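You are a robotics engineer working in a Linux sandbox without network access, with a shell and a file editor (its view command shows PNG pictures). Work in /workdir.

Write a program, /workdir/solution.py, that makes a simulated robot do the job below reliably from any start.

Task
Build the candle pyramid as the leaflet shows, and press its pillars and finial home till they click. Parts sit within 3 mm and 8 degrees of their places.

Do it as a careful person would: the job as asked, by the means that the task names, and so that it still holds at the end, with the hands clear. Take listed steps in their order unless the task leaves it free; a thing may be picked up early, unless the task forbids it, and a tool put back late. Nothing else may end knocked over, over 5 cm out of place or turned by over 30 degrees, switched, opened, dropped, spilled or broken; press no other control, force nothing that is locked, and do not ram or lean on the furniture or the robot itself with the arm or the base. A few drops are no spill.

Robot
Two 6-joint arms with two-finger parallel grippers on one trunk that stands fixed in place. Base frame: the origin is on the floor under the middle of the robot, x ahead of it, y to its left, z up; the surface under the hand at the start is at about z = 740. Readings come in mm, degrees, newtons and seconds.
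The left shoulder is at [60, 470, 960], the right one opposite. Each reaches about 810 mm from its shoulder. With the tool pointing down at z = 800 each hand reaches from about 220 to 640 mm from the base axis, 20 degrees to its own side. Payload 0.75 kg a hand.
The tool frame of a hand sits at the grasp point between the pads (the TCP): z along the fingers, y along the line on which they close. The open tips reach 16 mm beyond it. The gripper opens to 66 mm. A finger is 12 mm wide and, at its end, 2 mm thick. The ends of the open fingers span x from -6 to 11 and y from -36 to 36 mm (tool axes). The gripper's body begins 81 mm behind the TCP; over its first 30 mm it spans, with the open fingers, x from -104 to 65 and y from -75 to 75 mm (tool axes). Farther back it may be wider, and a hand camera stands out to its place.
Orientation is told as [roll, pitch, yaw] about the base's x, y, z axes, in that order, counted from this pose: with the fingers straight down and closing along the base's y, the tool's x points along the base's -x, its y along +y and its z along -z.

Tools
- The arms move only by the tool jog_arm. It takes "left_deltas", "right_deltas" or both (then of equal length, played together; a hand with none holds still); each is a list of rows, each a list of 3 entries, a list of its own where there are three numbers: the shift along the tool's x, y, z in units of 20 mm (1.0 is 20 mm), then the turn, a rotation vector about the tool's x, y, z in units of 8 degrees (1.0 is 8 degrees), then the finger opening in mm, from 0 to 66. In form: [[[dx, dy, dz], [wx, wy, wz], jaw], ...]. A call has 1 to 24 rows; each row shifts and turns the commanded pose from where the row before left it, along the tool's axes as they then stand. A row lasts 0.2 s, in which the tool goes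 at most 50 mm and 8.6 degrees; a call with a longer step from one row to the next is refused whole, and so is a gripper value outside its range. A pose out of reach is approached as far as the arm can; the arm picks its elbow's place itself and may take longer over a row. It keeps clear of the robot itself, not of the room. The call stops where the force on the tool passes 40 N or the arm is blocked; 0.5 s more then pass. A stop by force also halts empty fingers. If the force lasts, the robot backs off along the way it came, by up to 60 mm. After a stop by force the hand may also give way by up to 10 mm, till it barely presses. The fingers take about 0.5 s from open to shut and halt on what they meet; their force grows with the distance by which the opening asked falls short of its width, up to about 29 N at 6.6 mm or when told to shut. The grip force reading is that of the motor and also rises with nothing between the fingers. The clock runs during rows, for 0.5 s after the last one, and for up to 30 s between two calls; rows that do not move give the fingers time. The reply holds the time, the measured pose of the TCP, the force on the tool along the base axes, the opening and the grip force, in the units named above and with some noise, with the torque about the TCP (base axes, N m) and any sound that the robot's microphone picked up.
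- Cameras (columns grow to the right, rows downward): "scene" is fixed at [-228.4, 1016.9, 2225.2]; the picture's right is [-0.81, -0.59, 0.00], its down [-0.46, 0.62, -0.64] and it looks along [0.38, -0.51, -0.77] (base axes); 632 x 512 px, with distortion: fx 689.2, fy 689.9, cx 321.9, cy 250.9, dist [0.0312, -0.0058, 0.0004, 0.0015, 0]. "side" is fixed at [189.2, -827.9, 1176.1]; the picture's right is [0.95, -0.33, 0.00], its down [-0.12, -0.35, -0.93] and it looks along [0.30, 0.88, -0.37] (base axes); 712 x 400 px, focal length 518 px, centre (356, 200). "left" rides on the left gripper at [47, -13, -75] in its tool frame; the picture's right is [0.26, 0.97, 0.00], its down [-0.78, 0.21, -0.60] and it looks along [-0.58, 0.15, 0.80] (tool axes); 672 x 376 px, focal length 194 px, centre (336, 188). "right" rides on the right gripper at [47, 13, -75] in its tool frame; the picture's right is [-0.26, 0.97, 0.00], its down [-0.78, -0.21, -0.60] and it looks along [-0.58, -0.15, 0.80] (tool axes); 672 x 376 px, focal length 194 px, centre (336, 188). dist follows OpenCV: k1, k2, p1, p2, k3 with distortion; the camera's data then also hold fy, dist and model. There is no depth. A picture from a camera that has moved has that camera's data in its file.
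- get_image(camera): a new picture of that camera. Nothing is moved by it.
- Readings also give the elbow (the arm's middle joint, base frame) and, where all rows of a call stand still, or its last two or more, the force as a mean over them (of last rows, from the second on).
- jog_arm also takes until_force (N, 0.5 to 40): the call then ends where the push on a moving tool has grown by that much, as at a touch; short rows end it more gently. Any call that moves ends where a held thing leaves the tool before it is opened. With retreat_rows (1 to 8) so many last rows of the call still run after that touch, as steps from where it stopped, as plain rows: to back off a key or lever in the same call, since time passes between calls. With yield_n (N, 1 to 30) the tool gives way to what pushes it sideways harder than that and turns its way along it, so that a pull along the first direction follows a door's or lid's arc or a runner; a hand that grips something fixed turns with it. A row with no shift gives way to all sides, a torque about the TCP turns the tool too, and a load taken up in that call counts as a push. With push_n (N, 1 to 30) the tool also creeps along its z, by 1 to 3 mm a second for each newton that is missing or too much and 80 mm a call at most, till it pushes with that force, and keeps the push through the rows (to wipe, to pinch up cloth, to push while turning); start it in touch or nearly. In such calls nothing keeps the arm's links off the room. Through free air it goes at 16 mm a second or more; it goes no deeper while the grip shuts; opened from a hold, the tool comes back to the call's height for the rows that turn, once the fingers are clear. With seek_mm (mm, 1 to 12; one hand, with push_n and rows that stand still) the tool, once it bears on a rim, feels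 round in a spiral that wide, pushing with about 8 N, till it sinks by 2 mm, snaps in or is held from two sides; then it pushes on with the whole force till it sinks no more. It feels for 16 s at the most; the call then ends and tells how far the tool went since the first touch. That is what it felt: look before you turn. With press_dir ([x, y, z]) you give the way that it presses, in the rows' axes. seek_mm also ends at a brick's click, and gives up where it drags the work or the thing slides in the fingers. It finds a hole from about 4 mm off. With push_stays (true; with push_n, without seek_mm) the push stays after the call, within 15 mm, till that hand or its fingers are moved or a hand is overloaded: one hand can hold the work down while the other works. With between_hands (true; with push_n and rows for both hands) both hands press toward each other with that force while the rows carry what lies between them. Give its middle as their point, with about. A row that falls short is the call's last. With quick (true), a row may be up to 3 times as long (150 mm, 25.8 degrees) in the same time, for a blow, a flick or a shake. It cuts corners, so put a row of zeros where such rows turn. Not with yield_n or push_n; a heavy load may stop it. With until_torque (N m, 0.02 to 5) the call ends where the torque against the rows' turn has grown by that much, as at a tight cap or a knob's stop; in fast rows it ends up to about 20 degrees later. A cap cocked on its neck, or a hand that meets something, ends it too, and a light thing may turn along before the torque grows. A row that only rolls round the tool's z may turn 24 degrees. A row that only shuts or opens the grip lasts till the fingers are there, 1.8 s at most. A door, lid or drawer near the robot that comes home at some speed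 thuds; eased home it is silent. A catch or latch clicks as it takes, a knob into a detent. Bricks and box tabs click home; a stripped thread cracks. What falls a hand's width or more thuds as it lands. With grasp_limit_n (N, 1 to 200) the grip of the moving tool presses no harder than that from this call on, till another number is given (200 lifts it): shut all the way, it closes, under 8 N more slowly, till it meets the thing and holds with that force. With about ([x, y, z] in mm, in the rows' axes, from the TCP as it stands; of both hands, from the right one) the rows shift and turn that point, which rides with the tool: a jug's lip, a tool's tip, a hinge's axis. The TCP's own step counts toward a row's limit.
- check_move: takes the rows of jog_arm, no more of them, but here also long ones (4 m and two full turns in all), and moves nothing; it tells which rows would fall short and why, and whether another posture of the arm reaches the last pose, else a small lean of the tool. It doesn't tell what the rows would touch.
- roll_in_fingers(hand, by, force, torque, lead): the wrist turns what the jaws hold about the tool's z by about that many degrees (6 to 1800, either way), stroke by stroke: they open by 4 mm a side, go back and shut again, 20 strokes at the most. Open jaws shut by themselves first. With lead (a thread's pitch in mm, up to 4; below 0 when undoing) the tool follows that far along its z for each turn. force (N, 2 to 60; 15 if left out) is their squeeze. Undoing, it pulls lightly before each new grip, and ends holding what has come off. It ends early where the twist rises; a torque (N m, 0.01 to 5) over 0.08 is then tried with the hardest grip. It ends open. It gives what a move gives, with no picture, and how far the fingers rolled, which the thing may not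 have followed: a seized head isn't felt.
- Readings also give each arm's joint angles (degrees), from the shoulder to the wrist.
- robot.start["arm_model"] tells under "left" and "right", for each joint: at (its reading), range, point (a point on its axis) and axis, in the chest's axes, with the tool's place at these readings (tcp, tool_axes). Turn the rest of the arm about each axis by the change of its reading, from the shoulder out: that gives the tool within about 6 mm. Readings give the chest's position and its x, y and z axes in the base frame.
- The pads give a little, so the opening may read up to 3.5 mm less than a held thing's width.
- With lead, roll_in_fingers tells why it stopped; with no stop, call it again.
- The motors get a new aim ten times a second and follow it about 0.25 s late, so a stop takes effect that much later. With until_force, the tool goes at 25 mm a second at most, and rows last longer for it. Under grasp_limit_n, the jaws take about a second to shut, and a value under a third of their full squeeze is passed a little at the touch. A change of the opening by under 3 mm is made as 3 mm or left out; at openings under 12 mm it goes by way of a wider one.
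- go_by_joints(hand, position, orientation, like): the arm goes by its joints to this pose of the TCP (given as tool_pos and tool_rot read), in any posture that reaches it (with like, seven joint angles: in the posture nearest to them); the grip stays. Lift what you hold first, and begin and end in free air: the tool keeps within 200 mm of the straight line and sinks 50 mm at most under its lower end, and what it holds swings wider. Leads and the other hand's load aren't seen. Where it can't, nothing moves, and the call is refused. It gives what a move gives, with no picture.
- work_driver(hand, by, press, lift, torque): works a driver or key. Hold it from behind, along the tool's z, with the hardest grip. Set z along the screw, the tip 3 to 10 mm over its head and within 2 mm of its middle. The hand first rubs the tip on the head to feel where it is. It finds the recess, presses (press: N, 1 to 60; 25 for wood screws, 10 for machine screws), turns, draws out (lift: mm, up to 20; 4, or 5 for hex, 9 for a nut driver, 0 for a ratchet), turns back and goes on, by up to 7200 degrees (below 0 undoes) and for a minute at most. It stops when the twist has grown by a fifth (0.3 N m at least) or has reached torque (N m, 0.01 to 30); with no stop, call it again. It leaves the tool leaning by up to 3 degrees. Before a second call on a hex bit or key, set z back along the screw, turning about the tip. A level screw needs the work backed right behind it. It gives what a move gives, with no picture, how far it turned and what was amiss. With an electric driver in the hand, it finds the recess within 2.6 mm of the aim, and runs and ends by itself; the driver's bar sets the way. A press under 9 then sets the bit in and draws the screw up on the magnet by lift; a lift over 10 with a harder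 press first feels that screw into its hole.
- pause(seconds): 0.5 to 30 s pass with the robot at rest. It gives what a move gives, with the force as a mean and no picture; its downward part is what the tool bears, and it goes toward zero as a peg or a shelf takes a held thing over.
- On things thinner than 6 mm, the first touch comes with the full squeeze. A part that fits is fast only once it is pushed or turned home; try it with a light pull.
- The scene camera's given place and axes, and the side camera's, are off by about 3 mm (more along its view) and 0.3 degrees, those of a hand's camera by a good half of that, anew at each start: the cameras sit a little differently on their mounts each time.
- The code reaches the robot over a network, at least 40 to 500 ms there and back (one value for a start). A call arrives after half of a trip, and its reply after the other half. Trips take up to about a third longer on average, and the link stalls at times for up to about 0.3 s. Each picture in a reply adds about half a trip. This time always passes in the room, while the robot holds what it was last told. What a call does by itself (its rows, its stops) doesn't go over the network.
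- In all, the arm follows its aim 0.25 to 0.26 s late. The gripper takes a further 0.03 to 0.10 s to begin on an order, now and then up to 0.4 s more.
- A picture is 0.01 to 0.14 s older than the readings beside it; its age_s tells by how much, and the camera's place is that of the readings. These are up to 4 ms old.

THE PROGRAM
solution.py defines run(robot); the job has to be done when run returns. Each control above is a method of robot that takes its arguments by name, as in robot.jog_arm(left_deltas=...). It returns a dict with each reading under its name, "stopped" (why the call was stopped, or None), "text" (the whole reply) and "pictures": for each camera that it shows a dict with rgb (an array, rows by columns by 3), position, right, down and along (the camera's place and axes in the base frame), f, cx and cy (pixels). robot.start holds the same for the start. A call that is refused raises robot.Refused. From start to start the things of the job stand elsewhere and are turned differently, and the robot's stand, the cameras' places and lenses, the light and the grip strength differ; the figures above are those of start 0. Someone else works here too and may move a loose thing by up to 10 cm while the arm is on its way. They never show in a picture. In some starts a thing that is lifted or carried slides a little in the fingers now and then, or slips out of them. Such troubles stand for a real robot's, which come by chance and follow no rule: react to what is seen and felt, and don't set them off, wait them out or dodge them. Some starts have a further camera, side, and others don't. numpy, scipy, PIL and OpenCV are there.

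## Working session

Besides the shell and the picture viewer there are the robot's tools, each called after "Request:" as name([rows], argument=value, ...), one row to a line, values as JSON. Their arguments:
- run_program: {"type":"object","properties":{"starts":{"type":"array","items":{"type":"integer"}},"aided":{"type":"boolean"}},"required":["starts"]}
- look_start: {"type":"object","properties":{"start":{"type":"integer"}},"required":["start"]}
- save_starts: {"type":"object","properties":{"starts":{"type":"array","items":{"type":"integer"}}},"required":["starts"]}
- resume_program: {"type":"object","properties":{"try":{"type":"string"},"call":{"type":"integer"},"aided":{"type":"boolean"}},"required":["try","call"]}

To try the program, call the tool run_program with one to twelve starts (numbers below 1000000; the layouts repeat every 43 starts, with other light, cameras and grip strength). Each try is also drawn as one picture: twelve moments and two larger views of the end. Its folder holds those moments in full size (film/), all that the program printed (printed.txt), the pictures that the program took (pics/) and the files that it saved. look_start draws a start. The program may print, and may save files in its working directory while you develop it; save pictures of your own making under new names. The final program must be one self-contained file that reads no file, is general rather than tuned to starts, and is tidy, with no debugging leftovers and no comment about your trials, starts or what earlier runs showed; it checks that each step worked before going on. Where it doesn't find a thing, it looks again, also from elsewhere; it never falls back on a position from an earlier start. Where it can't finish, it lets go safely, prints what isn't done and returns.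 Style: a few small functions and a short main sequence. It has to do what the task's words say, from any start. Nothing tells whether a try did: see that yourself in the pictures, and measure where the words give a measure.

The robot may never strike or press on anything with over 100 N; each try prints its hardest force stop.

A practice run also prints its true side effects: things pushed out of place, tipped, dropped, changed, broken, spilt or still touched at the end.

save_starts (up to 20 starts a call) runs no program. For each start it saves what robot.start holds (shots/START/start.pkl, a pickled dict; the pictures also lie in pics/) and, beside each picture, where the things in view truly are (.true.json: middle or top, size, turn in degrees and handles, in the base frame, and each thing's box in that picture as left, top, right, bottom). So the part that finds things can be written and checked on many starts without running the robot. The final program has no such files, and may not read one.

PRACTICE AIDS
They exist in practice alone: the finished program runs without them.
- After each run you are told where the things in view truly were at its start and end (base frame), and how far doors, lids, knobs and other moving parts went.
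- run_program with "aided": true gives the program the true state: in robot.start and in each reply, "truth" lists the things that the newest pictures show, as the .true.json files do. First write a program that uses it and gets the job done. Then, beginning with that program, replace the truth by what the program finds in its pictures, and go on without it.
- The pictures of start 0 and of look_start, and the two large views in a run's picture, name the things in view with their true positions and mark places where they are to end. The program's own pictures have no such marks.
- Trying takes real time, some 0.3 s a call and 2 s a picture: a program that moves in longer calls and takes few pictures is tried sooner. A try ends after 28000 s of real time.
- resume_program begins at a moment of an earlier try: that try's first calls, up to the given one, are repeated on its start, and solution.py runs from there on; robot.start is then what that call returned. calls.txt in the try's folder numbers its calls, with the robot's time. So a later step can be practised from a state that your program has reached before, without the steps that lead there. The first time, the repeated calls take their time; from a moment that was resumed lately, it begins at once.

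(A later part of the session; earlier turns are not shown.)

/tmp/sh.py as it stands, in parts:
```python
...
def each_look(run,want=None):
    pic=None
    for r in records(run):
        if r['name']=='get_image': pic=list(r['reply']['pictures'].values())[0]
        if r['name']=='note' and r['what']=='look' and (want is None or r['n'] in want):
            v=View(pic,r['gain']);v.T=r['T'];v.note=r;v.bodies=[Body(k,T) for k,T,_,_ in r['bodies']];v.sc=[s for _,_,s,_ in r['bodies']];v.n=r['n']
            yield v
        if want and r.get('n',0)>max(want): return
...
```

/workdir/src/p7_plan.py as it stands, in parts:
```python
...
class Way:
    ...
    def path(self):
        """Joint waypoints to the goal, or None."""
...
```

```bash
cd /workdir; cat src/p9_skills.py | sed -n 1,420p
```

```text
# ---------------------------------------------------------------- picking and placing

IN_HAND = (0.8, 0.3, 0.8, 1.2, 2.5, 1.2)
PLAY = {"base": (1.2, 1.2, 0, 0, 0, 0.8), "turntable": (0.2, 0.2, 0.1, 0.5, 0.5, 7), "pillar": (0, 0, 0, 0.3, 0.3, 0),
        "yoke": (0.6, 0.6, 0.1, 0.3, 0.3, 0.3), "hub": (0.3, 0.3, 0.1, 1, 1, 7), "vane": (0.15, 0.1, 0.15, 1, 0.5, 0.5)}
STANDING = ("turntable", "hub", "yoke", "candle")
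SETBACKS, JUST_SHORT, ASKEW = 3, 16.0, 11.0
PECKS = [(0, 0), (0, 0), (0, 0), (0, 0), (-1, 0), (0, 1), (0, -1), (1, 0), (-1.8, 0), (0, 0)]
PRESS_FORCES = (8, 14, 20, 25, 30, 34)


def line_up(arm, T):
    """Bring the fingers into line with a pose, just short of it; returns the aim that makes up for the arm's lag."""
    aim = T
    for share in (0, 0.6, 0.6):
        aside = T[:3, :2] @ apply(inverse(T), arm.tool.T[:3, 3])[:2]
        if np.linalg.norm(aside) < 3:
            break
        log("  aside", aside)  #dev
        aim = shift(*-share * aside) @ aim
        arm.slide(aim @ shift(0, 0, -JUST_SHORT), 50)
    return aim


def close_in(shop, plan, part):
    """Bring the open fingers round a part under the camera's eye."""
    arm, grip = plan.arm, plan.grip
    arm.work = part
    arm.failures.append(part.T @ grip.T)
    shop.travel(arm, exits(part.T @ grip.T)[0], grip.opening, part)
    for distance in (JUST_SHORT, 0):
        view = shop.look(arm)
        log("  near", part.kind, view.scores.get(part), step_between(arm.tool.T, part.T @ grip.T))  #dev
        if distance and shop.turn_round(view, part):
            raise Trouble("it lies the other way round")
        if not shop.track(view, part) and (distance or pooled(view.scores, [part])[1] < FAINT):
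            raise Trouble("it isn't where it was", part)
        arm.grip = grip
        if distance:
            arm.slide(part.T @ grip.T @ shift(0, 0, -distance))
    arm.slide(line_up(arm, part.T @ grip.T), 50)
    for allowed in (1.6, 2.2, 6):
        log("  close", step_between(np.eye(4), inverse(arm.tool.T) @ part.T @ grip.T))  #dev
        if np.linalg.norm(apply(inverse(arm.tool.T), (part.T @ grip.T)[:3, 3]) * (0.8, 1.2, 0.7)) < allowed:
            return
        arm.slide(part.T @ grip.T, 50)
    raise Trouble("the fingers are held up")


def back_off(arm):
    """Open the fingers and draw them back."""
    arm.set_opening(np.clip(arm.width + 5, arm.grip.opening, 66))
    arm.held = arm.grip = None
    arm.slide(exits(arm.tool.T)[0])


def grasp(shop, plan, part):
    """Shut the fingers on a part."""
    arm, grip = plan.arm, plan.grip
    if not arm:
        raise Trouble("no grip would do", part)
    close_in(shop, plan, part)
    arm.setbacks = 0
    arm.set_opening(0)
    log("  width", arm.width, arm.grip.width)  #dev
    if arm.empty or abs(arm.width + 1 - grip.width) > 3.5 * grip.play:
        raise Trouble("the grip missed", part)


def take_hold(shop, arm, part):
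    """Take a grasped part to ride with the hand, centred between the fingers."""
    grip, pads = arm.grip, arm.tool.T @ arm.grip.pads
    aside = (inverse(pads) @ part.T @ grip.T @ grip.pads)[1, 3]
    T = shift(*-aside * pads[:3, 1]) @ part.T @ grip.T @ inverse(grip.held)
    shop.settle(part, arm.tool, T, np.multiply(IN_HAND, grip.play), pads)
    arm.held, part.seat, part.clicked = part, None, False


def came_along(shop, view, stand, point):
    """Whether a view shows a stand to have been lifted at this point, by a part that sticks in it."""
    if pooled(view.scores, [stand])[1] > WELL_BORNE_OUT:
        return False
    hinge = shift(*point) @ turn("z", bearing(stand.middle - point))
    guesses = [Body(stand.kind, shift(0, 0, rise) @ hinge @ turn("y", slope) @ inverse(hinge) @ stand.T)
               for rise, slope in ((0, 0), (30, 0), (30, 6))]
    others = [body for body in shop.bodies if stand not in body.lineage()]
    scores = [fit_alone(guess, shop.placed([view]), others, (8, 5, 3, 1.6, 0.9)) for guess in guesses]
    rise = apply(guesses[np.argmax(scores)].T @ inverse(stand.T), point)[2] - point[2]
    log("  along?", np.round(scores, 2), round(rise, 1))  #dev
    return max(scores) > BORNE_OUT and rise > 10


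def pick(shop, plan, part):
    """Grip a part and lift it. A vane that then hangs askew may fall out, so it is to be laid down again."""
    arm, stand, rest = plan.arm, part.parent, part.local
    lift = max(LIFT, ENTRY[part.kind] + 10) if shop.one("base") in part.lineage() else LIFT
    grasp(shop, plan, part)
    take_hold(shop, arm, part)
    start = arm.tool.T
    arm.slide(shift(0, 0, lift) @ start, 90, free=False)
    view = watch(shop, arm)
    if stand and (came_along(shop, view, stand, (stand.T @ rest)[:3, 3])
                  or not shop.track(view, stand) and pooled(view.scores, shop.family(stand))[1] < 0.12):
        arm.slide(start, 40, free=False)
        shop.settle(part, stand, stand.T @ rest, np.multiply(NUDGE, 0.3))
        arm.held = None
        raise Trouble("its stand came along", part)
    if part.kind == "vane" and angle_between(part.local[1, :3], plan.grip.held[:3, 1]) > ASKEW:
        log("  askew")  #dev
        arm.setbacks = SETBACKS
    arm.failures.clear()


def give_up_hold(arm, reason):
    """Stop the step; the held part has to be laid down and gripped anew."""
    arm.setbacks = SETBACKS
    raise Trouble(reason)


def watch(shop, arm, target=None):
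    """Look at the held part and at what it is going onto; follow it if it has slid in the fingers."""
    part, pads = arm.held, arm.tool.T @ arm.grip.pads
    shop.belief.loosen(part, np.multiply(IN_HAND, 0.2), pads)
    before = part.local  #dev
    view = shop.look(arm)
    if arm.empty:
        raise Trouble("it slipped out of the fingers")
    if not (shop.track(view, part) or find_in_hand(shop, view, arm) or not target or watch_across(shop, arm)):
        give_up_hold(arm, "it has shifted in the fingers")
    if target and target.kind == "hub" and view.scores.get(target, (0,))[0] < 2 * SEEN:
        give_up_hold(arm, "it hides the hub")
    log("  held", view.scores.get(part), step_between(before @ shift(*part.shape.middle), part.local @ shift(*part.shape.middle)), arm.width, view.scores.get(target))  #dev
    if target and not shop.track(view, target):
        raise Trouble(f"the {target.kind} isn't where it was", target)
    return view


def watch_across(shop, arm):
    """Let the other hand's camera tell how far the held part is from this hand's camera; returns whether it saw it."""
    part, pads = arm.held, arm.tool.T @ arm.grip.pads
    shop.belief.loosen(part, IN_HAND, pads)
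    before = inverse(shop.one("base").T) @ part.T  #dev
    with contextlib.suppress(Trouble):
        view = shop.look_across(arm, part.T[:3, 3] + 5 * UP)
        if view:
            seen = shop.track(view, part) or find_in_hand(shop, view, arm)
            d = step_between(shop.one("base").T @ before, part.T); sight = unit((part.T[:3, 3] - arm.camera.T[:3, 3]) * [1, 1, 0]); M = np.array([sight, np.cross(UP, sight), UP])  #dev
            log("  ACROSS", part.kind, view.scores.get(part), M @ d[:3], M @ d[3:])  #dev
            return seen
    return False


def find_in_hand(shop, view, arm):
    """Find a held part again that has slid or swung far in the fingers."""
    part, pads = arm.held, arm.tool.T @ arm.grip.pads
    swings = [turn("y", angle) for angle in (0, 20, -20, 45, -45)] + [turn("x", angle) for angle in (20, -20)]
    for drop, swing in itertools.product((0, 8, 16), swings):
        T = shift(0, 0, -drop) @ pads @ swing @ inverse(pads) @ part.T
        if shop.try_moved(view, part, inverse(part.T) @ T, SLIP, pads):
            return True
    return False


def hand_over(shop, giver):
    """Let the other hand take a roughly held vane, by its root if it can then put it in; returns that hand."""
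    part, taker = giver.held, shop.other(giver)
    hold = giver.grip.but(held=inverse(part.local))

    def onward():
        return plan_onward(taker, part, seat_poses(shop, "vane"), shop.obstacles(part), hold)
    turn_rotor(shop, lambda: onward().cost)
    if (plan := onward()).cost > AWKWARD:
        plan = plan_relay(taker, hold)
    log("  onward", taker.side, round(plan.cost, 2), plan.arm and (plan.grip.width, (plan.grip.T @ plan.grip.pads)[:3, 3], plan.grip.T[:3, 2], hands_apart(hold, plan.grip)))  #dev
    meeting = plan_meeting(giver, taker, plan.grip, shop.obstacles(part), shop.outline) if plan.cost < AWKWARD + 2 else None
    if meeting is None:
        give_up_hold(giver, "the hands can't meet")
    shop.travel(giver, meeting @ hold.held)
    watch(shop, giver)
    shop.belief.loosen(giver.tool, (3, 3, 3, 1, 1, 1))
    grasp(shop, plan, part)
    take_hold(shop, taker, part)
    shop.belief.loosen(part, np.multiply(IN_HAND, 1.5), taker.tool.T @ plan.grip.pads)
    taker.failures.clear()
    giver.held = None
    back_off(giver)
    view = shop.look(giver)
    shop.track(view, part)
    log("  given", view.scores.get(part))  #dev
    watch(shop, taker)
    return taker


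def plan_carry(shop, arm, places, height):
    """The cost of bringing the held part down from this height to the place that suits the hold best, and its pose there."""
    part = arm.held
    visits = Visits(arm, arm.grip.but(T=inverse(part.local)), part, equal_poses(part, places), height)
    return visits.best(shop.obstacles(part))


def carry(shop, arm, places, target):
    """Bring the held part over one of some places; returns its index and the part's turn there, or None."""
    part = arm.held
    height = ENTRY[part.kind] + HOVER if target else LIFT
    end = plan_carry(shop, arm, places, height)[1]
    if end is None:
        return None
    k = min(range(len(places)), key=lambda k: np.linalg.norm(places[k][:3, 3] - end[:3, 3]))
    log("  carry", k, arm.joints_for(end @ inverse(part.local)).round())  #dev
    shop.travel(arm, shift(0, 0, height) @ end @ inverse(part.local))
    watch(shop, arm, target)
    return k, inverse(places[k]) @ end


def feel(shop, arm, target, mouth):
    """Use a blocked part's touch on the rim of its mouth to tell how far away its foot is; returns whether it is there."""
    part, belief = arm.held, shop.belief
    unsettle(shop)
    belief.loosen(part, (1.5, 0.3, 1.5, 0.5, 1.5, 0.5), arm.tool.T @ arm.grip.pads)
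    belief.loosen(arm.tool, (0.5, 0.5, 0.5, 0.2, 0.2, 0.2))
    before = (inverse(mouth()) @ part.T)[:3, 3]  #dev
    watch(shop, arm, target)
    foot, gap = part.T[:3, 3], (part.T - mouth())[2, 3]
    seen = (inverse(mouth()) @ part.T)[:3, 3]  #dev
    if -2.5 < gap < 4.5:
        belief.measure((belief.sensitivity(part, foot) - belief.sensitivity(target, foot))[2], -gap, 0.5)
    log("  FELT", part.kind, before, seen, (inverse(mouth()) @ part.T)[:3, 3], inverse(mouth())[:3, :3] @ unit(foot - arm.camera.T[:3, 3]))  #dev
    belief.loosen(arm.tool, (0.5, 0.5, 0.5, 0.2, 0.2, 0.2))
    return -2.5 < gap < 4.5


def thread(shop, arm, target, place, height, last):
    """Get the held part into the mouth of a hole that lies this high over its place, in light pecks.

    A peck goes down in stages, each with the lag that shows a block. Through the last mouth it goes to the bottom.
    """
    part, on_rim = arm.held, True
    stages = [(4, 2.6), (8.5, 3.5)] if height > 12 else [(4, 2.6)]
    stages += [(height + 2.5, 8 if part.kind in PRESS_GRIPS else 6)] * last

    def mouth():
        return place() @ shift(0, 0, height)

    def move(aim, speed=80, free=False):
        """Move the part's foot to this offset from the mouth; returns by how much it misses that."""
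        goal = shift(*aim) @ mouth()
        if np.linalg.norm((goal - part.T)[:2, 3]) > 12:
            raise Trouble("its place has moved")
        arm.slide(goal @ inverse(part.local), speed, free)
        log("  at", aim, step_between(goal, part.T), arm.force)  #dev
        return part.T[:3, 3] - goal[:3, 3]
    for peck, (ahead, across) in enumerate(PECKS):
        sight = unit((part.T[:3, 3] - arm.camera.T[:3, 3]) * [1, 1, 0])
        aim = ahead * sight + across * np.cross(UP, sight)
        for tries, rise in enumerate((8, 4, 3.6, 3.2, 3.2, 3.2)):
            miss = move(aim + UP * rise, free=rise + height > ENTRY[part.kind])
            if miss[2] > 8 and arm.force[2] > 6:
                raise Trouble("something is in the way", target)
            if tries < 2:
                unseen = watch(shop, arm, target).scores.get(target, (0,))[0] < SEEN and target.kind != "spindle"
                if unseen or not tries and (peck > 1 or not on_rim):
                    watch_across(shop, arm)
                miss = (part.T - mouth())[:3, 3] - aim
            if tries and np.linalg.norm(miss[:2]) < 0.45 + 0.1 * tries:
                break
        if all(move(aim - UP * depth, 40)[2] < lag for depth, lag in stages):
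            return
        log("  BLOCKED", part.kind, (ahead, across), round((part.T - mouth())[2, 3], 1))  #dev
        on_rim = feel(shop, arm, target, mouth)
    raise Trouble("it doesn't go in")


def let_go(shop, arm, part):
    """Leave a part where it is taken to be; returns whether it is then seen there."""
    arm.held = None
    back_off(arm)
    view = shop.look(arm)
    seen = shop.track(view, part)
    log("  left", view.scores.get(part), seen)  #dev
    return seen


def unsettle(shop):
    """Allow for the pyramid having been moved a little by a touch."""
    for body in shop.family(shop.one("base")):
        shop.belief.loosen(body, PLAY.get(body.kind, np.zeros(6)))


def holder(shop, part):
    return next((arm for arm in shop.arms if arm.held is part), None)


def set_down(shop, part, *choices):
    """Take a held part to a place on the table from the first list that will do, or else put it down as it is held."""
    arm = holder(shop, part)
    for places in (*choices, places_as_held(shop, part)):
        if chosen := places and carry(shop, arm, places, None):
            break
    else:
        raise Trouble("there is no place to put it down")
    place = places[chosen[0]] @ chosen[1]
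    arm.slide(shift(0, 0, 6) @ place @ inverse(part.local), 80)
    arm.slide(shift(0, 0, -3) @ place @ inverse(part.local), 40, free=False)
    if arm.force[2] > 10:
        arm.slide(shift(0, 0, 0.5) @ arm.tool.T, 40, free=False)
    shop.settle(part, None, part.T, (1, 1, 1, 3, 3, 3), shift(*part.middle))
    if not let_go(shop, arm, part):
        raise Trouble("it didn't stay where it was put", part)


def free_spots(shop, part):
    """A few spots for a part that are well clear of the other things."""
    xy = np.mgrid[300:620:20, -480:481:20].reshape(2, -1).T
    others = np.vstack([apply(body.T, body.shape.skin(8)[0]) for body in shop.bodies if body is not part])
    room = cKDTree(others[others[:, 2] > BOARD_Z + 1, :2]).query(xy)[0] - part.shape.radius
    ways = 0.9 * part.shape.radius * (np.array(list(np.ndindex(3, 3))) - 1)
    floors = [floor_heights(shop.bodies, xy + way) for way in ways]
    room[(np.ptp(floors, axis=0) > 0) | (floors[4] > BOARD_Z) | ~shop.on_table(xy, part.shape.radius + 15)] = -1
    worth = np.minimum(room, 50) + np.minimum(np.linalg.norm(xy - shop.one("base").T[:2, 3], axis=1), 260) / 3
    worth -= np.linalg.norm(xy - part.middle[:2], axis=1) / 15 + np.abs(xy[:, 0] - 420) / 10
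    if arm := holder(shop, part):
        worth -= np.maximum(np.linalg.norm(xy - arm.stand.T[:2, 3], axis=1) - 460, 0) / 2
    spots = []
    for _ in range(3):
        k = np.where(room > 4, worth, -np.inf).argmax()
        spots += [shift(*xy[k], floors[4][k])] if room[k] > 4 else []
        room[np.linalg.norm(xy - xy[k], axis=1) < 90] = -1
    return spots


def resting_places(shop, part):
    """Poses in which a part could be put down and would stay."""
    places = [spot @ T for spot in free_spots(shop, part) for T in resting_poses(part.kind, 45)]
    if part.kind == "vane":
        return [T for T in places if T[2, 1] < -0.95]
    return [T for T in places if (T[2, 2] > 0.99) == (part.kind in STANDING) or part.kind == "finial"]


def places_as_held(shop, part):
    """Poses in which a held part or the fingertips would just touch the table, with the hand pointing down."""
    places = []
    for heading, tilt, roll in itertools.product(range(0, 360, 45), (0, 25), (-35, 0, 35)):
        tool = tool_pose(0, 0, 0, heading, tilt) @ turn("x", roll)
        T = tool @ part.local
        low = min(apply(T, part.shape.vertices)[:, 2].min(), apply(tool, hand_shape(40).vertices)[:, 2].min() - 4)
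        places.append(shift(*-apply(T, part.shape.middle)[:2], -low) @ T)
    return [spot @ T for spot in free_spots(shop, part) for T in places]


def obstacles_with(shop, part, *more):
    """All known things but a part, and these further ones."""
    return Obstacles([body for body in shop.bodies if body is not part] + list(more))


def plan_aside(shop, part, places, *more):
    """The best plan for laying a part in one of some places, by any grip, if these further things stood in the way."""
    return plan_transfer(shop.arms, part, places, obstacles_with(shop, part, *more), ANY_GRIPS[part.kind])


def handy_places(shop, part, seats=None):
    """Ever longer lists of resting places, by the ease of taking a part from there to one of some seats.

    Without seats, what counts is the ease of picking it up beside the pyramid.
    """
    places = resting_places(shop, part)
    obstacles = shop.obstacles(part) if seats else obstacles_with(shop, part, Body("pyramid", shop.one("base").T))
    grips = [grip for grip in passing_grips() if grip.cost < 0.5] if part.kind == "vane" else None
    costs = [plan_transfer(shop.arms, Body(part.kind, T), seats or [T], obstacles, grips).cost for T in places]
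    limits = [min(min(costs, default=0) + margin, AWKWARD) for margin in (1.5, 3, AWKWARD)] + [np.inf]
    return [[T for T, cost in zip(places, costs) if cost <= limit] for limit in limits]


def plan_laying(shop, part, choices):
    """A plan for laying a part in a place from the first list for which that is easy, or else just for picking it up."""
    plans = (plan_aside(shop, part, places) for places in choices if places)
    return next((plan for plan in plans if plan.cost < AWKWARD + 2), None) or plan_aside(shop, part, [part.T])


def lay_handier(shop, part, seats):
    """Lay a part down so that it can better be taken to one of some seats; returns whether there was such a way."""
    choices = handy_places(shop, part, seats)
    plan = plan_laying(shop, part, choices) if choices[-2] else Plan()
    log("  handier", part.kind, [len(places) for places in choices], round(plan.cost, 2), plan.arm and plan.grip.width)  #dev
    if plan.arm:
        pick(shop, plan, part)
        set_down(shop, part, *choices)
    return plan.arm is not None


def stand_up(shop, part):
    """Stand a lying part on its foot, or else lay it handier for that."""
    places = [T for T in resting_places(shop, part) if T[2, 2] > 0.99]
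    plan = plan_aside(shop, part, places)
    log("  stand up", round(plan.cost, 2), plan.arm and (plan.arm.side, (plan.grip.T @ plan.grip.pads)[:3, 3], plan.grip.T[:3, 2]))  #dev
    if plan.cost < AWKWARD or not lay_handier(shop, part, places):
        pick(shop, plan, part)
        set_down(shop, part, places)


def hemmed_in(shop, part):
    """Whether a loose part can be taken now, but hardly once the pyramid stands beside it."""
    base = shop.one("base")
    if part.parent or np.linalg.norm(part.middle - base.middle) > 240:
        return False
    places = resting_places(shop, part)
    now, later = (plan_aside(shop, part, places, *more).cost for more in ([], [Body("pyramid", base.T)]))
    return later > max(now + 2, AWKWARD)


def lay_aside(shop, part):
    """Lay a part somewhere that is well clear of the other things."""
    choices = handy_places(shop, part)
    if not holder(shop, part):
        pick(shop, plan_laying(shop, part, choices), part)
    set_down(shop, part, *choices)


def clear_way(shop, part):
    """Lay aside a thing that keeps the hands from a part; returns whether there was such a thing."""
    loose = [body for body in shop.bodies if body.kind in SEATS and body.seat is None and body is not part]
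```

```bash
cd /workdir; cat src/p9_skills.py | sed -n 420,800p
```

```text
    loose = [body for body in shop.bodies if body.kind in SEATS and body.seat is None and body is not part]
    for other in sorted(loose, key=lambda body: np.linalg.norm(body.middle - part.middle))[:4]:
        if (plan_transfer(shop.arms, part, [part.T], shop.obstacles(part, other), ANY_GRIPS[part.kind]).arm
                and plan_aside(shop, other, resting_places(shop, other)).arm):
            log("  clear", other.kind)  #dev
            lay_aside(shop, other)
            return True
    return False


# ---------------------------------------------------------------- the pyramid

HANDY, AWKWARD, TRIES = 4.5, 7.0, 10
SEAT = 15.8
YOKE_TOP = TABLE_Z + SEAT + 124
SEATS = {
    "turntable": ("base", [shift(0, 0, SEAT)]),
    "fir": ("turntable", [shift(0, 0, PLATE) @ FIGURE_SOCKETS[0]]),
    "toadstool": ("turntable", [shift(0, 0, PLATE) @ FIGURE_SOCKETS[1]]),
    "snowman": ("turntable", [shift(0, 0, PLATE) @ FIGURE_SOCKETS[2]]),
    "candle": ("base", [shift(*at, SEAT) for at in CUPS]),
    "pillar": ("base", [shift(*at, SEAT) for at in PILLAR_SOCKETS]),
    "yoke": ("base", [shift(0, 0, SEAT + 114)]),
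    "spindle": ("turntable", [shift(0, 0, PLATE)]),
    "hub": ("spindle", [shift(0, 0, 121.7)]),
    "vane": ("hub", [shift(0, 0, 19) @ slot for slot in SLOTS]),
    "finial": ("hub", [shift(0, 0, 19)]),
}


def seat_pose(shop, kind, k):
    """Where a part of this kind belongs, as the things that hold it now stand."""
    parent, seats = SEATS[kind]
    T = shop.one(parent).T @ seats[k]
    if kind == "yoke":
        a, b = (apply(pillar.T, UP * 114) for pillar in sorted(shop.all("pillar"), key=lambda pillar: pillar.seat))
        return shift(*(a + b) / 2) @ turn("z", bearing(a - b))
    if kind == "spindle":
        axis = apply(shop.one("yoke").T, UP * 5) - T[:3, 3]
        return pose(T[:3, 3], Rotation.align_vectors([axis], [T[:3, 2]])[0].as_matrix() @ T[:3, :3])
    return T


def carrier(shop, kind):
    """The thing with which a seated part of this kind moves."""
    return shop.one("yoke" if kind == "spindle" else SEATS[kind][0])


def free_seats(shop, kind):
    return [k for k in range(len(SEATS[kind][1])) if all(part.seat != k for part in shop.all(kind))]


def sits(shop, part, k):
    """Whether a part is where it belongs."""
    x, y, z = apply(inverse(seat_pose(shop, part.kind, k)), part.T[:3, 3])
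    tilt = angle_between(seat_pose(shop, part.kind, k)[:3, 2], part.T[:3, 2])
    math.hypot(x, y) < 12 and log("SITS", part.kind, np.array([x, y, z, tilt]))  #dev
    return math.hypot(x, y) < 4.5 and -6 < z < (5 if part.kind in PRESS_GRIPS else 2.5) and tilt < 6.5


def seat_poses(shop, kind):
    return [seat_pose(shop, kind, k) for k in free_seats(shop, kind)]


def best_plan(shop, parts):
    """The part that is best taken to a free seat next, and the plan for it."""
    seats = seat_poses(shop, parts[0].kind)
    plans = [(part, plan_transfer(shop.arms, part, seats, shop.obstacles(part))) for part in parts]
    return min(plans, key=lambda option: option[1].cost)


def spin_rotor(shop, angle):
    """Turn the rotor by one of its vanes, with a free hand; returns whether there was a way."""
    hub = shop.one("hub")
    vanes = [vane for vane in shop.all("vane") if vane.seat is not None]
    arms, spin = [arm for arm in shop.arms if not arm.held], hub.T @ turn("z", angle) @ inverse(hub.T)
    obstacles = shop.obstacles(*vanes, *(arm.held for arm in shop.arms))

    def arc(vane, grip):
        return [hub.T @ turn("z", share * angle) @ vane.local @ grip.T for share in np.linspace(0, 1, 9)]
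    plans = [(vane, plan_transfer([arm], vane, [spin @ vane.T], obstacles, ROOT_GRIPS)) for vane in vanes for arm in arms]
    plans = [(vane, plan) for vane, plan in plans if plan.arm and plan.arm.can_trace(arc(vane, plan.grip))]
    vane, plan = min(plans, key=lambda option: option[1].cost, default=(None, Plan()))
    log("  rotor", angle, plan.cost)  #dev
    if arm := plan.arm:
        close_in(shop, plan, vane)
        arm.set_opening(plan.grip.width + 4)
        arm.trace(arc(vane, plan.grip)[1:], 40, free=False)
        hub.local = hub.local @ turn("z", angle)
        unsettle(shop)
        back_off(arm)
        shop.track(shop.look(arm), vane)
    return arm is not None


def turn_rotor(shop, cost, most=AWKWARD - 1):
    """Turn the rotor if the next step, whose cost this tells, is awkward and would then cost this much at most."""
    for _ in range(4):
        now, costs = cost(), {}
        for angle in (30, -30, 60, -60, 90, -90, 120, -120, 150, -150, 180) if now > AWKWARD else ():
            if abs(angle) / 60 < min(costs.values(), default=np.inf) - 2:
                with turned_by(shop.one("hub"), angle):
                    if (then := cost()) < min(now - 1.5, most):
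                        costs[angle] = then + abs(angle) / 60
        now > AWKWARD and log("  turns", round(now, 1), {k: round(v, 1) for k, v in costs.items()})  #dev
        steps = dict.fromkeys(float(np.clip(angle, -60, 60)) for angle in sorted(costs, key=costs.get))
        if not any(spin_rotor(shop, step) for step in steps):
            return


def plan_passing(shop, vanes, grips):
    """The vane that is best picked up by one of these grips for the other hand to take, and the plan for that."""
    def sequel(grip):
        return 0.0 if grip in passing_grips() else min(1 + plan_relay(None, grip).cost / 2, 5)
    plans = [(vane, plan_transfer(shop.arms, vane, [vane.T], shop.obstacles(vane), grips, sequel)) for vane in vanes]
    vane, plan = min(plans, key=lambda option: option[1].cost, default=(None, Plan()))
    log("PASS", len(grips), round(plan.cost, 2), plan.arm and (plan.arm.side, plan.grip.width, (plan.grip.T @ plan.grip.pads)[:3, 3], (vane.T @ plan.grip.T)[:3, 2], plan.grip.play))  #dev
    return vane, plan


def plan_vane(shop, vanes):
    """The vane that is best picked up next, to be put in or passed on, and the plan for that; the rotor may be turned for it.

    Vanes that are easily passed on go first, while there is a choice of slots for the other hand.
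    """
    passed, passing = plan_passing(shop, [vane for vane in vanes if not vane.parent], passing_grips())
    if passing.cost < HANDY:
        if plan_onward(shop.other(passing.arm), passed, seat_poses(shop, "vane"), shop.obstacles(passed)).cost < HANDY:
            return passed, passing
    turn_rotor(shop, lambda: best_plan(shop, vanes)[1].cost)
    vane, plan = best_plan(shop, vanes)
    log("PLAN vane", plan.arm and plan.arm.side, round(plan.cost, 2), *([(plan.grip.T @ plan.grip.pads)[:3, 3], plan.grip.T[:3, 2], plan.arm.joints_for(vane.T @ plan.grip.T).round()] if plan.arm else []))  #dev
    if plan.cost < AWKWARD + 1:
        return vane, plan
    return min((passed, passing), plan_passing(shop, vanes, [grip.but(rough=True) for grip in ANY_GRIPS["vane"]]),
               key=lambda option: option[1].cost)


def take_next(shop, parts):
    """Pick up one of these like parts, or else make one handier to take; returns whether there was a way."""
    kind = parts[0].kind
    if kind == "finial" and parts[0].T[2, 2] < 0.9:
        stand_up(shop, parts[0])
        return True
    part, plan = (plan_vane if kind == "vane" else best_plan)(shop, parts)
    kind == "vane" or log("PLAN", kind, plan.arm and plan.arm.side, round(plan.cost, 2), *([(plan.grip.T @ plan.grip.pads)[:3, 3], plan.grip.T[:3, 2], plan.arm.joints_for(part.T @ plan.grip.T).round()] if plan.arm else []))  #dev
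    if kind != "vane" and plan.cost > AWKWARD and any(lay_handier(shop, other, seat_poses(shop, kind)) for other in parts):
        return True
    if plan.arm:
        pick(shop, plan, part)
    return plan.arm is not None


def ready_vane(shop, arm):
    """Pass a held vane between the hands and turn the rotor till it can be put in; returns the hand that then holds it."""
    for _ in range(3):
        if arm.grip.rough and arm.setbacks < SETBACKS:
            arm = hand_over(shop, arm)
    if not arm.grip.rough and arm.setbacks < SETBACKS:
        turn_rotor(shop, lambda: plan_carry(shop, arm, seat_poses(shop, "vane"), ENTRY["vane"] + HOVER)[0], AWKWARD + 2)
    return arm


def put_in(shop, arm):
    """Put the held part into a free seat, or else lay it down."""
    part, entry = arm.held, ENTRY[arm.held.kind]
    target, free = shop.one(SEATS[part.kind][0]), free_seats(shop, part.kind)
    if part.kind == "vane":
        arm = ready_vane(shop, arm)
    chosen = not arm.grip.rough and arm.setbacks < SETBACKS and carry(shop, arm, seat_poses(shop, part.kind), target)
    if not chosen:
        return lay_aside(shop, part)
    k, spin = free[chosen[0]], chosen[1]

    def place():
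        return seat_pose(shop, part.kind, k) @ spin
    if part.kind == "spindle":
        thread(shop, arm, shop.one("yoke"), place, entry, last=False)
    thread(shop, arm, target, place, 19.5 if part.kind == "spindle" else entry, last=True)
    proud = 1.5 * (part.kind in PRESS_GRIPS and not part.clicked)
    lean = 0.4 if part.kind in ("spindle", "yoke") else 1.5
    shop.settle(part, carrier(shop, part.kind), place() @ shift(0, 0, proud),
                (0.4, 0.4, 1 + proud / 2, lean, lean, lean), place() @ shift(0, 0, entry))
    unsettle(shop)
    if not let_go(shop, arm, part):
        raise Trouble("it didn't stay in its place", part)
    if not sits(shop, part, k):
        raise Trouble("it doesn't sit right")
    part.seat = k


def fit_part(shop, parts):
    """Put one of these like parts into its place, unless it is there already."""
    if not any(arm.held for arm in shop.arms):
        for part, k in itertools.product(parts, free_seats(shop, parts[0].kind)):
            if sits(shop, part, k):
                shop.settle(part, carrier(shop, part.kind), part.T, np.multiply(ROUGHLY, 0.4)).seat = k
                return
        if not (take_next(shop, parts) or clear_way(shop, parts[0])):
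            raise Trouble("no grip would do", parts[0])
    for arm in [arm for arm in shop.arms if arm.held]:
        if arm.held in parts:
            put_in(shop, arm)
        else:
            lay_aside(shop, arm.held)


def press_home(shop, part):
    """Press a pillar down by its shoulders, or the finial by its point between the fingertips, till it clicks."""
    plan = plan_transfer(shop.arms, part, [part.T], shop.obstacles(part), PRESS_GRIPS[part.kind])
    log("PRESS", part.kind, plan.arm and plan.arm.side, round(plan.cost, 2), *([plan.grip.T[:3, 2], plan.arm.joints_for(part.T @ plan.grip.T).round()] if plan.arm else []))  #dev
    if not plan.arm:
        raise Trouble("no grip would do")
    arm = plan.arm
    close_in(shop, plan, part)
    shop.belief.loosen(part, (0.4, 0.4, 2, 1, 1, 0))
    unsettle(shop)
    below = shift(0, 0, -10) @ arm.tool.T
    if part.kind == "pillar":
        arm.set_opening(0)
    else:
        arm.slide(below, 40, free=False)
    log("  width", arm.width, arm.tool.T[2, 3] - below[2, 3])  #dev
    if not arm.empty and arm.tool.T[2, 3] > below[2, 3] + 1:
        arm.push_down(PRESS_FORCES, 9)
    back_off(arm)
    shop.track(shop.look(arm), part)
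    sits(shop, part, part.seat)  #dev
    if not part.clicked:
        raise Trouble("it didn't click")


def base_spot(shop):
    """A place for the base that both arms reach well, and to which it can be slid clear of the other things."""
    xy = np.mgrid[330:600:6, -120:140:6].reshape(2, -1).T
    xy = xy[shop.on_table(xy, 102)]
    ways = np.linspace(xy, shop.one("base").T[:2, 3], 8, endpoint=False)
    cost = sum((np.maximum(np.linalg.norm(xy - SHOULDERS[side][:2], axis=1) - easy, 0) / 50) ** 2
               for side, easy in (("left", 520), ("right", 560)))
    for body in shop.bodies:
        if body.kind != "base" and not holder(shop, body):
            gaps = cKDTree(apply(body.T, body.shape.skin(8)[0])[:, :2]).query(ways)[0] - 98
            cost += 10 * np.maximum(10 - gaps.min(0), 0) + (body.kind not in SUPPORTS) * np.maximum(60 - gaps[0], 0) / 20
    return xy[cost.argmin()]


def place_base(shop, base):
    """Slide the base, which is too heavy to lift at arm's length, to where both arms can build on it."""
    spot = base_spot(shop)
    if np.linalg.norm(base.T[:2, 3] - spot) > 20 or abs(bearing(base.T[:3, 0]) % 180 - 135) > 25:
        places = [shift(*spot, TABLE_Z) @ turn("z", yaw) for yaw in (-45, -37, -53)]
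        plan = plan_transfer(shop.arms, base, places, shop.obstacles(base))
        grasp(shop, plan, base)
        arm, hold = plan.arm, inverse(base.T) @ plan.arm.tool.T
        end = min(equal_poses(base, places), key=lambda T: strain(arm.joints_for(T @ hold)))
        log("  slide", arm.side, step_between(base.T, end), arm.joints_for(end @ hold).round())  #dev
        try:
            arm.slide(shift(0, 0, 4) @ end @ hold, 80, free=False)
        finally:
            shop.settle(base, None, laid_flat(arm.tool.T @ inverse(hold)), np.multiply(FLAT, (0.3, 0.3, 1, 1, 1, 2)))
        log("  slid", step_between(end @ hold, arm.tool.T), arm.force)  #dev
        if not let_go(shop, arm, base):
            raise Trouble("it didn't stay where it was put", base)
    base.seat = 0


def next_step(shop):
    """The first step of the leaflet that isn't done: its name, a function and what that works on."""
    base = shop.one("base")
    if len(shop.family(base)) == 1:
        if base.seat is None:
            return "the base", place_base, base
        for part in shop.all("vane") + shop.all("finial") if not holder(shop, shop.one("turntable")) else ():
            if holder(shop, part) or hemmed_in(shop, part):
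                return "making room for the pyramid", lay_aside, part
    for kind in SEATS:
        if kind in DEV.get("skip", ()):  #dev
            continue  #dev
        loose = [part for part in shop.all(kind) if part.seat is None]
        for part in shop.all(kind):
            if kind in PRESS_GRIPS and part.seat is not None and not part.clicked:
                return f"the click of {kind} {len(shop.all(kind)) - len(loose)}", press_home, part
        if loose:
            return f"{kind} {len(shop.all(kind)) - len(loose) + 1}", fit_part, loose
    return None


def recover(shop, suspect):
    """Get the hands clear after some trouble, and look for what may have got lost."""
    suspects = [suspect] if suspect and not holder(shop, suspect) else []
    for arm in sorted(shop.arms, key=lambda arm: arm.held is not None):
        with contextlib.suppress(Trouble):
            if arm.held:
                arm.set_opening(0)
            if arm.held and arm.empty:
                suspects.append(arm.held)
                shop.lose(arm.held)
                arm.held = None
            if arm.held:
                arm.setbacks += 1
                threaded = arm.held.kind == "spindle" and np.linalg.norm((arm.held.T - shop.one("base").T)[:2, 3]) < 20
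                arm.slide(shift(0, 0, max(25, threaded * (YOKE_TOP + 12 - arm.held.T[2, 3]))) @ arm.tool.T, 80, free=False)
            elif arm.grip:
                back_off(arm)
    for body in suspects:
        shop.look_again(body)


def build(shop):
    """Work through the leaflet; returns the name of the step that couldn't be done, if any."""
    tries = collections.Counter()
    while step := next_step(shop):
        name, action, subject = step
        tries[name] += 0.5
        dev_step(shop, name)  #dev
        if tries[name] > TRIES or not shop.find_missing():
            return name
        try:
            action(shop, subject)
        except Trouble as trouble:
            log("TROUBLE", name, trouble)  #dev
            print(f"Setback with {name}: {trouble}.")
            tries[name] += 0.5
            recover(shop, trouble.suspect)
    return None


def inspect(shop):
    """Look at the pyramid from all round; returns the parts that aren't seen in their places."""
    parts = [body for body in shop.things if body.kind in SEATS and body.seat is not None]
    shares = collections.defaultdict(list)
    for view in shop.look_at(shop.one("base").T[:3, 3] + UP * 110, 210, shop.arms):
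        for kind in SPINNING:
            shop.track(view, shop.one(kind))
        for part, (count, share) in matches(view, shop.around(view.arm), parts).items():
            shares[part] += [share] if count >= SEEN else []
    log("INSPECT", [(part.kind, np.round(shares[part], 2)) for part in parts])  #dev
    return [part for part in parts if max(shares[part], default=1) < BORNE_OUT or not sits(shop, part, part.seat)]


def mend(shop):
    """Put back small parts that have come out of place; returns what is still amiss, if anything."""
    amiss = inspect(shop)
    if amiss and all(part.kind in ("fir", "toadstool", "snowman", "candle", "vane") for part in amiss):
        for part in amiss:
            part.seat = None
            shop.look_again(part)
        if undone := build(shop):
            return undone
        amiss = inspect(shop)
    return ", ".join(f"the seat of a {part.kind}" for part in amiss)


def clear_hands(shop):
    """Lay down what is still held, and take the hands away."""
    for arm in shop.arms:
        with contextlib.suppress(Trouble):
            if arm.held:
                lay_aside(shop, arm.held)
        with contextlib.suppress(Trouble):
            if arm.grip:
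                back_off(arm)
        with contextlib.suppress(Trouble):
            shop.go(arm, own_side(arm, *PARKED))


def find_things(shop):
    """Survey the table, if need be again from elsewhere; returns whether that worked."""
    for offset in ((0, 0, 0, 0, 0), (-20, 30, 30, 10, 5)):
        with contextlib.suppress(Trouble):
            shop.survey(offset)
            return shop.find_missing()
    return False


def run(robot):
    shop = Workshop(robot)
    undone = build(shop) or mend(shop) if find_things(shop) else "finding all the parts"
    clear_hands(shop)
    print(f"Not done: {undone}, and what comes after." if undone else "The pyramid is built.")
```

```bash
cd /workdir; export OMP_NUM_THREADS=1 OPENBLAS_NUM_THREADS=1; cat > /tmp/fir.py <<'E'
import sys;sys.path.insert(0,'/tmp')
from sh import *
for v in each_look(sys.argv[1]):
    for b,s in zip(v.bodies,v.sc):
        if b.kind==sys.argv[2] and s is not None and v.n>int(sys.argv[3]) and v.n<int(sys.argv[4]):
            print(v.n,np.round(s,2),np.round(v.T[:3,3]))
E
python3 /tmp/fir.py 025_start456 fir 80 600 | head -120
```

```text
83 [81.    0.56] [ 415. -320.  877.]
85 [79.    0.49] [284.  20. 901.]
87 [79.    0.49] [285.  20. 890.]
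89 [80.    0.54] [285.  20. 885.]
96 [70.    0.63] [278.  10. 901.]
107 [34.   0.6] [315. -48. 900.]
109 [21.    0.41] [313. -47. 887.]
111 [14.    0.64] [312. -47. 883.]
118 [8.   0.53] [305. -58. 898.]
128 [93.    0.65] [339.  -3. 901.]
130 [102.     0.61] [337.  -2. 889.]
132 [106.    0.6] [338.  -3. 885.]
137 [83.    0.61] [328. -14. 901.]
139 [0. 0.] [ 404. -158.  881.]
141 [0. 0.] [ 414. -160.  863.]
145 [0. 0.] [ 422. -161.  884.]
147 [102.    0.6] [379. -36. 892.]
149 [130.     0.57] [379. -34. 880.]
151 [108.     0.51] [379. -34. 876.]
160 [145.     0.63] [371. -48. 887.]
170 [73.    0.59] [260.   6. 901.]
172 [73.    0.57] [260.   7. 891.]
174 [70.    0.56] [260.   7. 887.]
180 [50.    0.65] [256.  -7. 899.]
190 [0. 0.] [278. -66. 914.]
192 [0. 0.] [278. -68. 902.]
194 [0. 0.] [278. -67. 897.]
200 [1.   0.31] [273. -74. 911.]
210 [0. 0.] [357.  45. 890.]
212 [0. 0.] [355.  46. 879.]
214 [0. 0.] [356.  45. 875.]
220 [0. 0.] [356.  46. 874.]
222 [0. 0.] [357.  46. 883.]
224 [0. 0.] [356.  46. 876.]
229 [0. 0.] [357.  46. 873.]
231 [0. 0.] [357.  46. 881.]
233 [66.    0.62] [289. 318. 892.]
235 [0. 0.] [354.  41. 872.]
238 [0. 0.] [355.  43. 868.]
240 [0. 0.] [356.  43. 877.]
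242 [0. 0.] [222. 221. 933.]
244 [0. 0.] [355.  42. 874.]
250 [70.    0.63] [344.  23. 879.]
261 [33.   0.6] [305.  39. 945.]
263 [50.    0.56] [304.  40. 928.]
265 [52.    0.62] [303.  42. 926.]
272 [67.    0.71] [298.  28. 937.]
275 [38.    0.82] [289. 163. 987.]
277 [44.    0.77] [296. 162. 966.]
286 [39.    0.79] [292. 165. 983.]
297 [54.    0.73] [338. -75. 948.]
299 [59.    0.64] [339. -76. 937.]
301 [60.    0.66] [339. -75. 933.]
303 [64.    0.68] [340. -75. 928.]
305 [59.    0.68] [338. -76. 935.]
307 [60.    0.65] [338. -76. 931.]
315 [55.    0.68] [332. -87. 943.]
318 [0. 0.] [332.  36. 984.]
320 [0. 0.] [338.  36. 965.]
327 [0. 0.] [335.  38. 982.]
329 [0. 0.] [482. 230. 863.]
331 [0. 0.] [484. 229. 844.]
336 [0. 0.] [489. 227. 863.]
338 [0. 0.] [339.  83. 976.]
340 [12.    0.69] [337.  83. 964.]
342 [11.    0.64] [338.  82. 962.]
350 [34.    0.52] [335.  90. 976.]
361 [0. 0.] [ 317.  -19. 1084.]
363 [0. 0.] [ 315.  -16. 1069.]
365 [0. 0.] [ 314.  -16. 1068.]
373 [46.    0.67] [314. -18. 988.]
375 [48.    0.67] [314. -17. 985.]
381 [47.    0.71] [306. -30. 995.]
384 [15.    0.35] [369. 331. 846.]
386 [13.    0.46] [364. 323. 829.]
390 [6.   0.15] [362. 317. 849.]
392 [0. 0.] [ 319.  113. 1000.]
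394 [0. 0.] [319. 112. 988.]
396 [0. 0.] [319. 112. 984.]
404 [22.    0.76] [311. 127. 993.]
414 [12.    0.66] [ 347.   69. 1054.]
416 [14.   0.8] [ 349.   70. 1031.]
418 [13.    0.85] [ 348.   69. 1031.]
427 [16.    0.83] [ 348.   73. 1042.]
437 [0. 0.] [ 347.   10. 1037.]
439 [0. 0.] [ 347.   10. 1024.]
441 [0. 0.] [ 347.    9. 1020.]
449 [19.    0.73] [ 341.    3. 1030.]
459 [0. 0.] [ 393.   45. 1045.]
461 [0. 0.] [ 393.   48. 1034.]
463 [0. 0.] [ 394.   48. 1029.]
471 [0. 0.] [ 396.   47. 1038.]
481 [19.    0.15] [ 336.   40. 1045.]
483 [12.    0.07] [ 339.   40. 1032.]
485 [8.   0.03] [ 340.   40. 1026.]
494 [9.   0.15] [ 337.   41. 1043.]
504 [6.   0.13] [ 370.   63. 1052.]
506 [5.   0.12] [ 370.   64. 1040.]
508 [3.   0.23] [ 371.   64. 1036.]
514 [8.   0.13] [ 369.   63. 1045.]
525 [0. 0.] [ 379.   34. 1052.]
527 [0. 0.] [ 381.   35. 1040.]
529 [0. 0.] [ 380.   35. 1038.]
536 [0. 0.] [ 379.   37. 1049.]
539 [0. 0.] [437. 188. 883.]
541 [0. 0.] [438. 195. 868.]
545 [0. 0.] [437. 204. 887.]
564 [44.    0.08] [ 307.   68. 1054.]
566 [46.    0.08] [ 310.   70. 1042.]
568 [50.    0.04] [ 310.   71. 1039.]
575 [45.    0.06] [ 304.   75. 1055.]
577 [35.    0.06] [ 325.   81. 1091.]
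579 [38.    0.08] [ 329.   81. 1072.]
588 [26.    0.02] [ 155.    7. 1052.]
593 [12.    0.13] [ 388.  257. 1053.]
595 [25.    0.09] [ 280.  146. 1114.]
597 [24.   0.2] [ 154.   69. 1053.]
599 [12.   0.1] [ 367.  273. 1002.]
```

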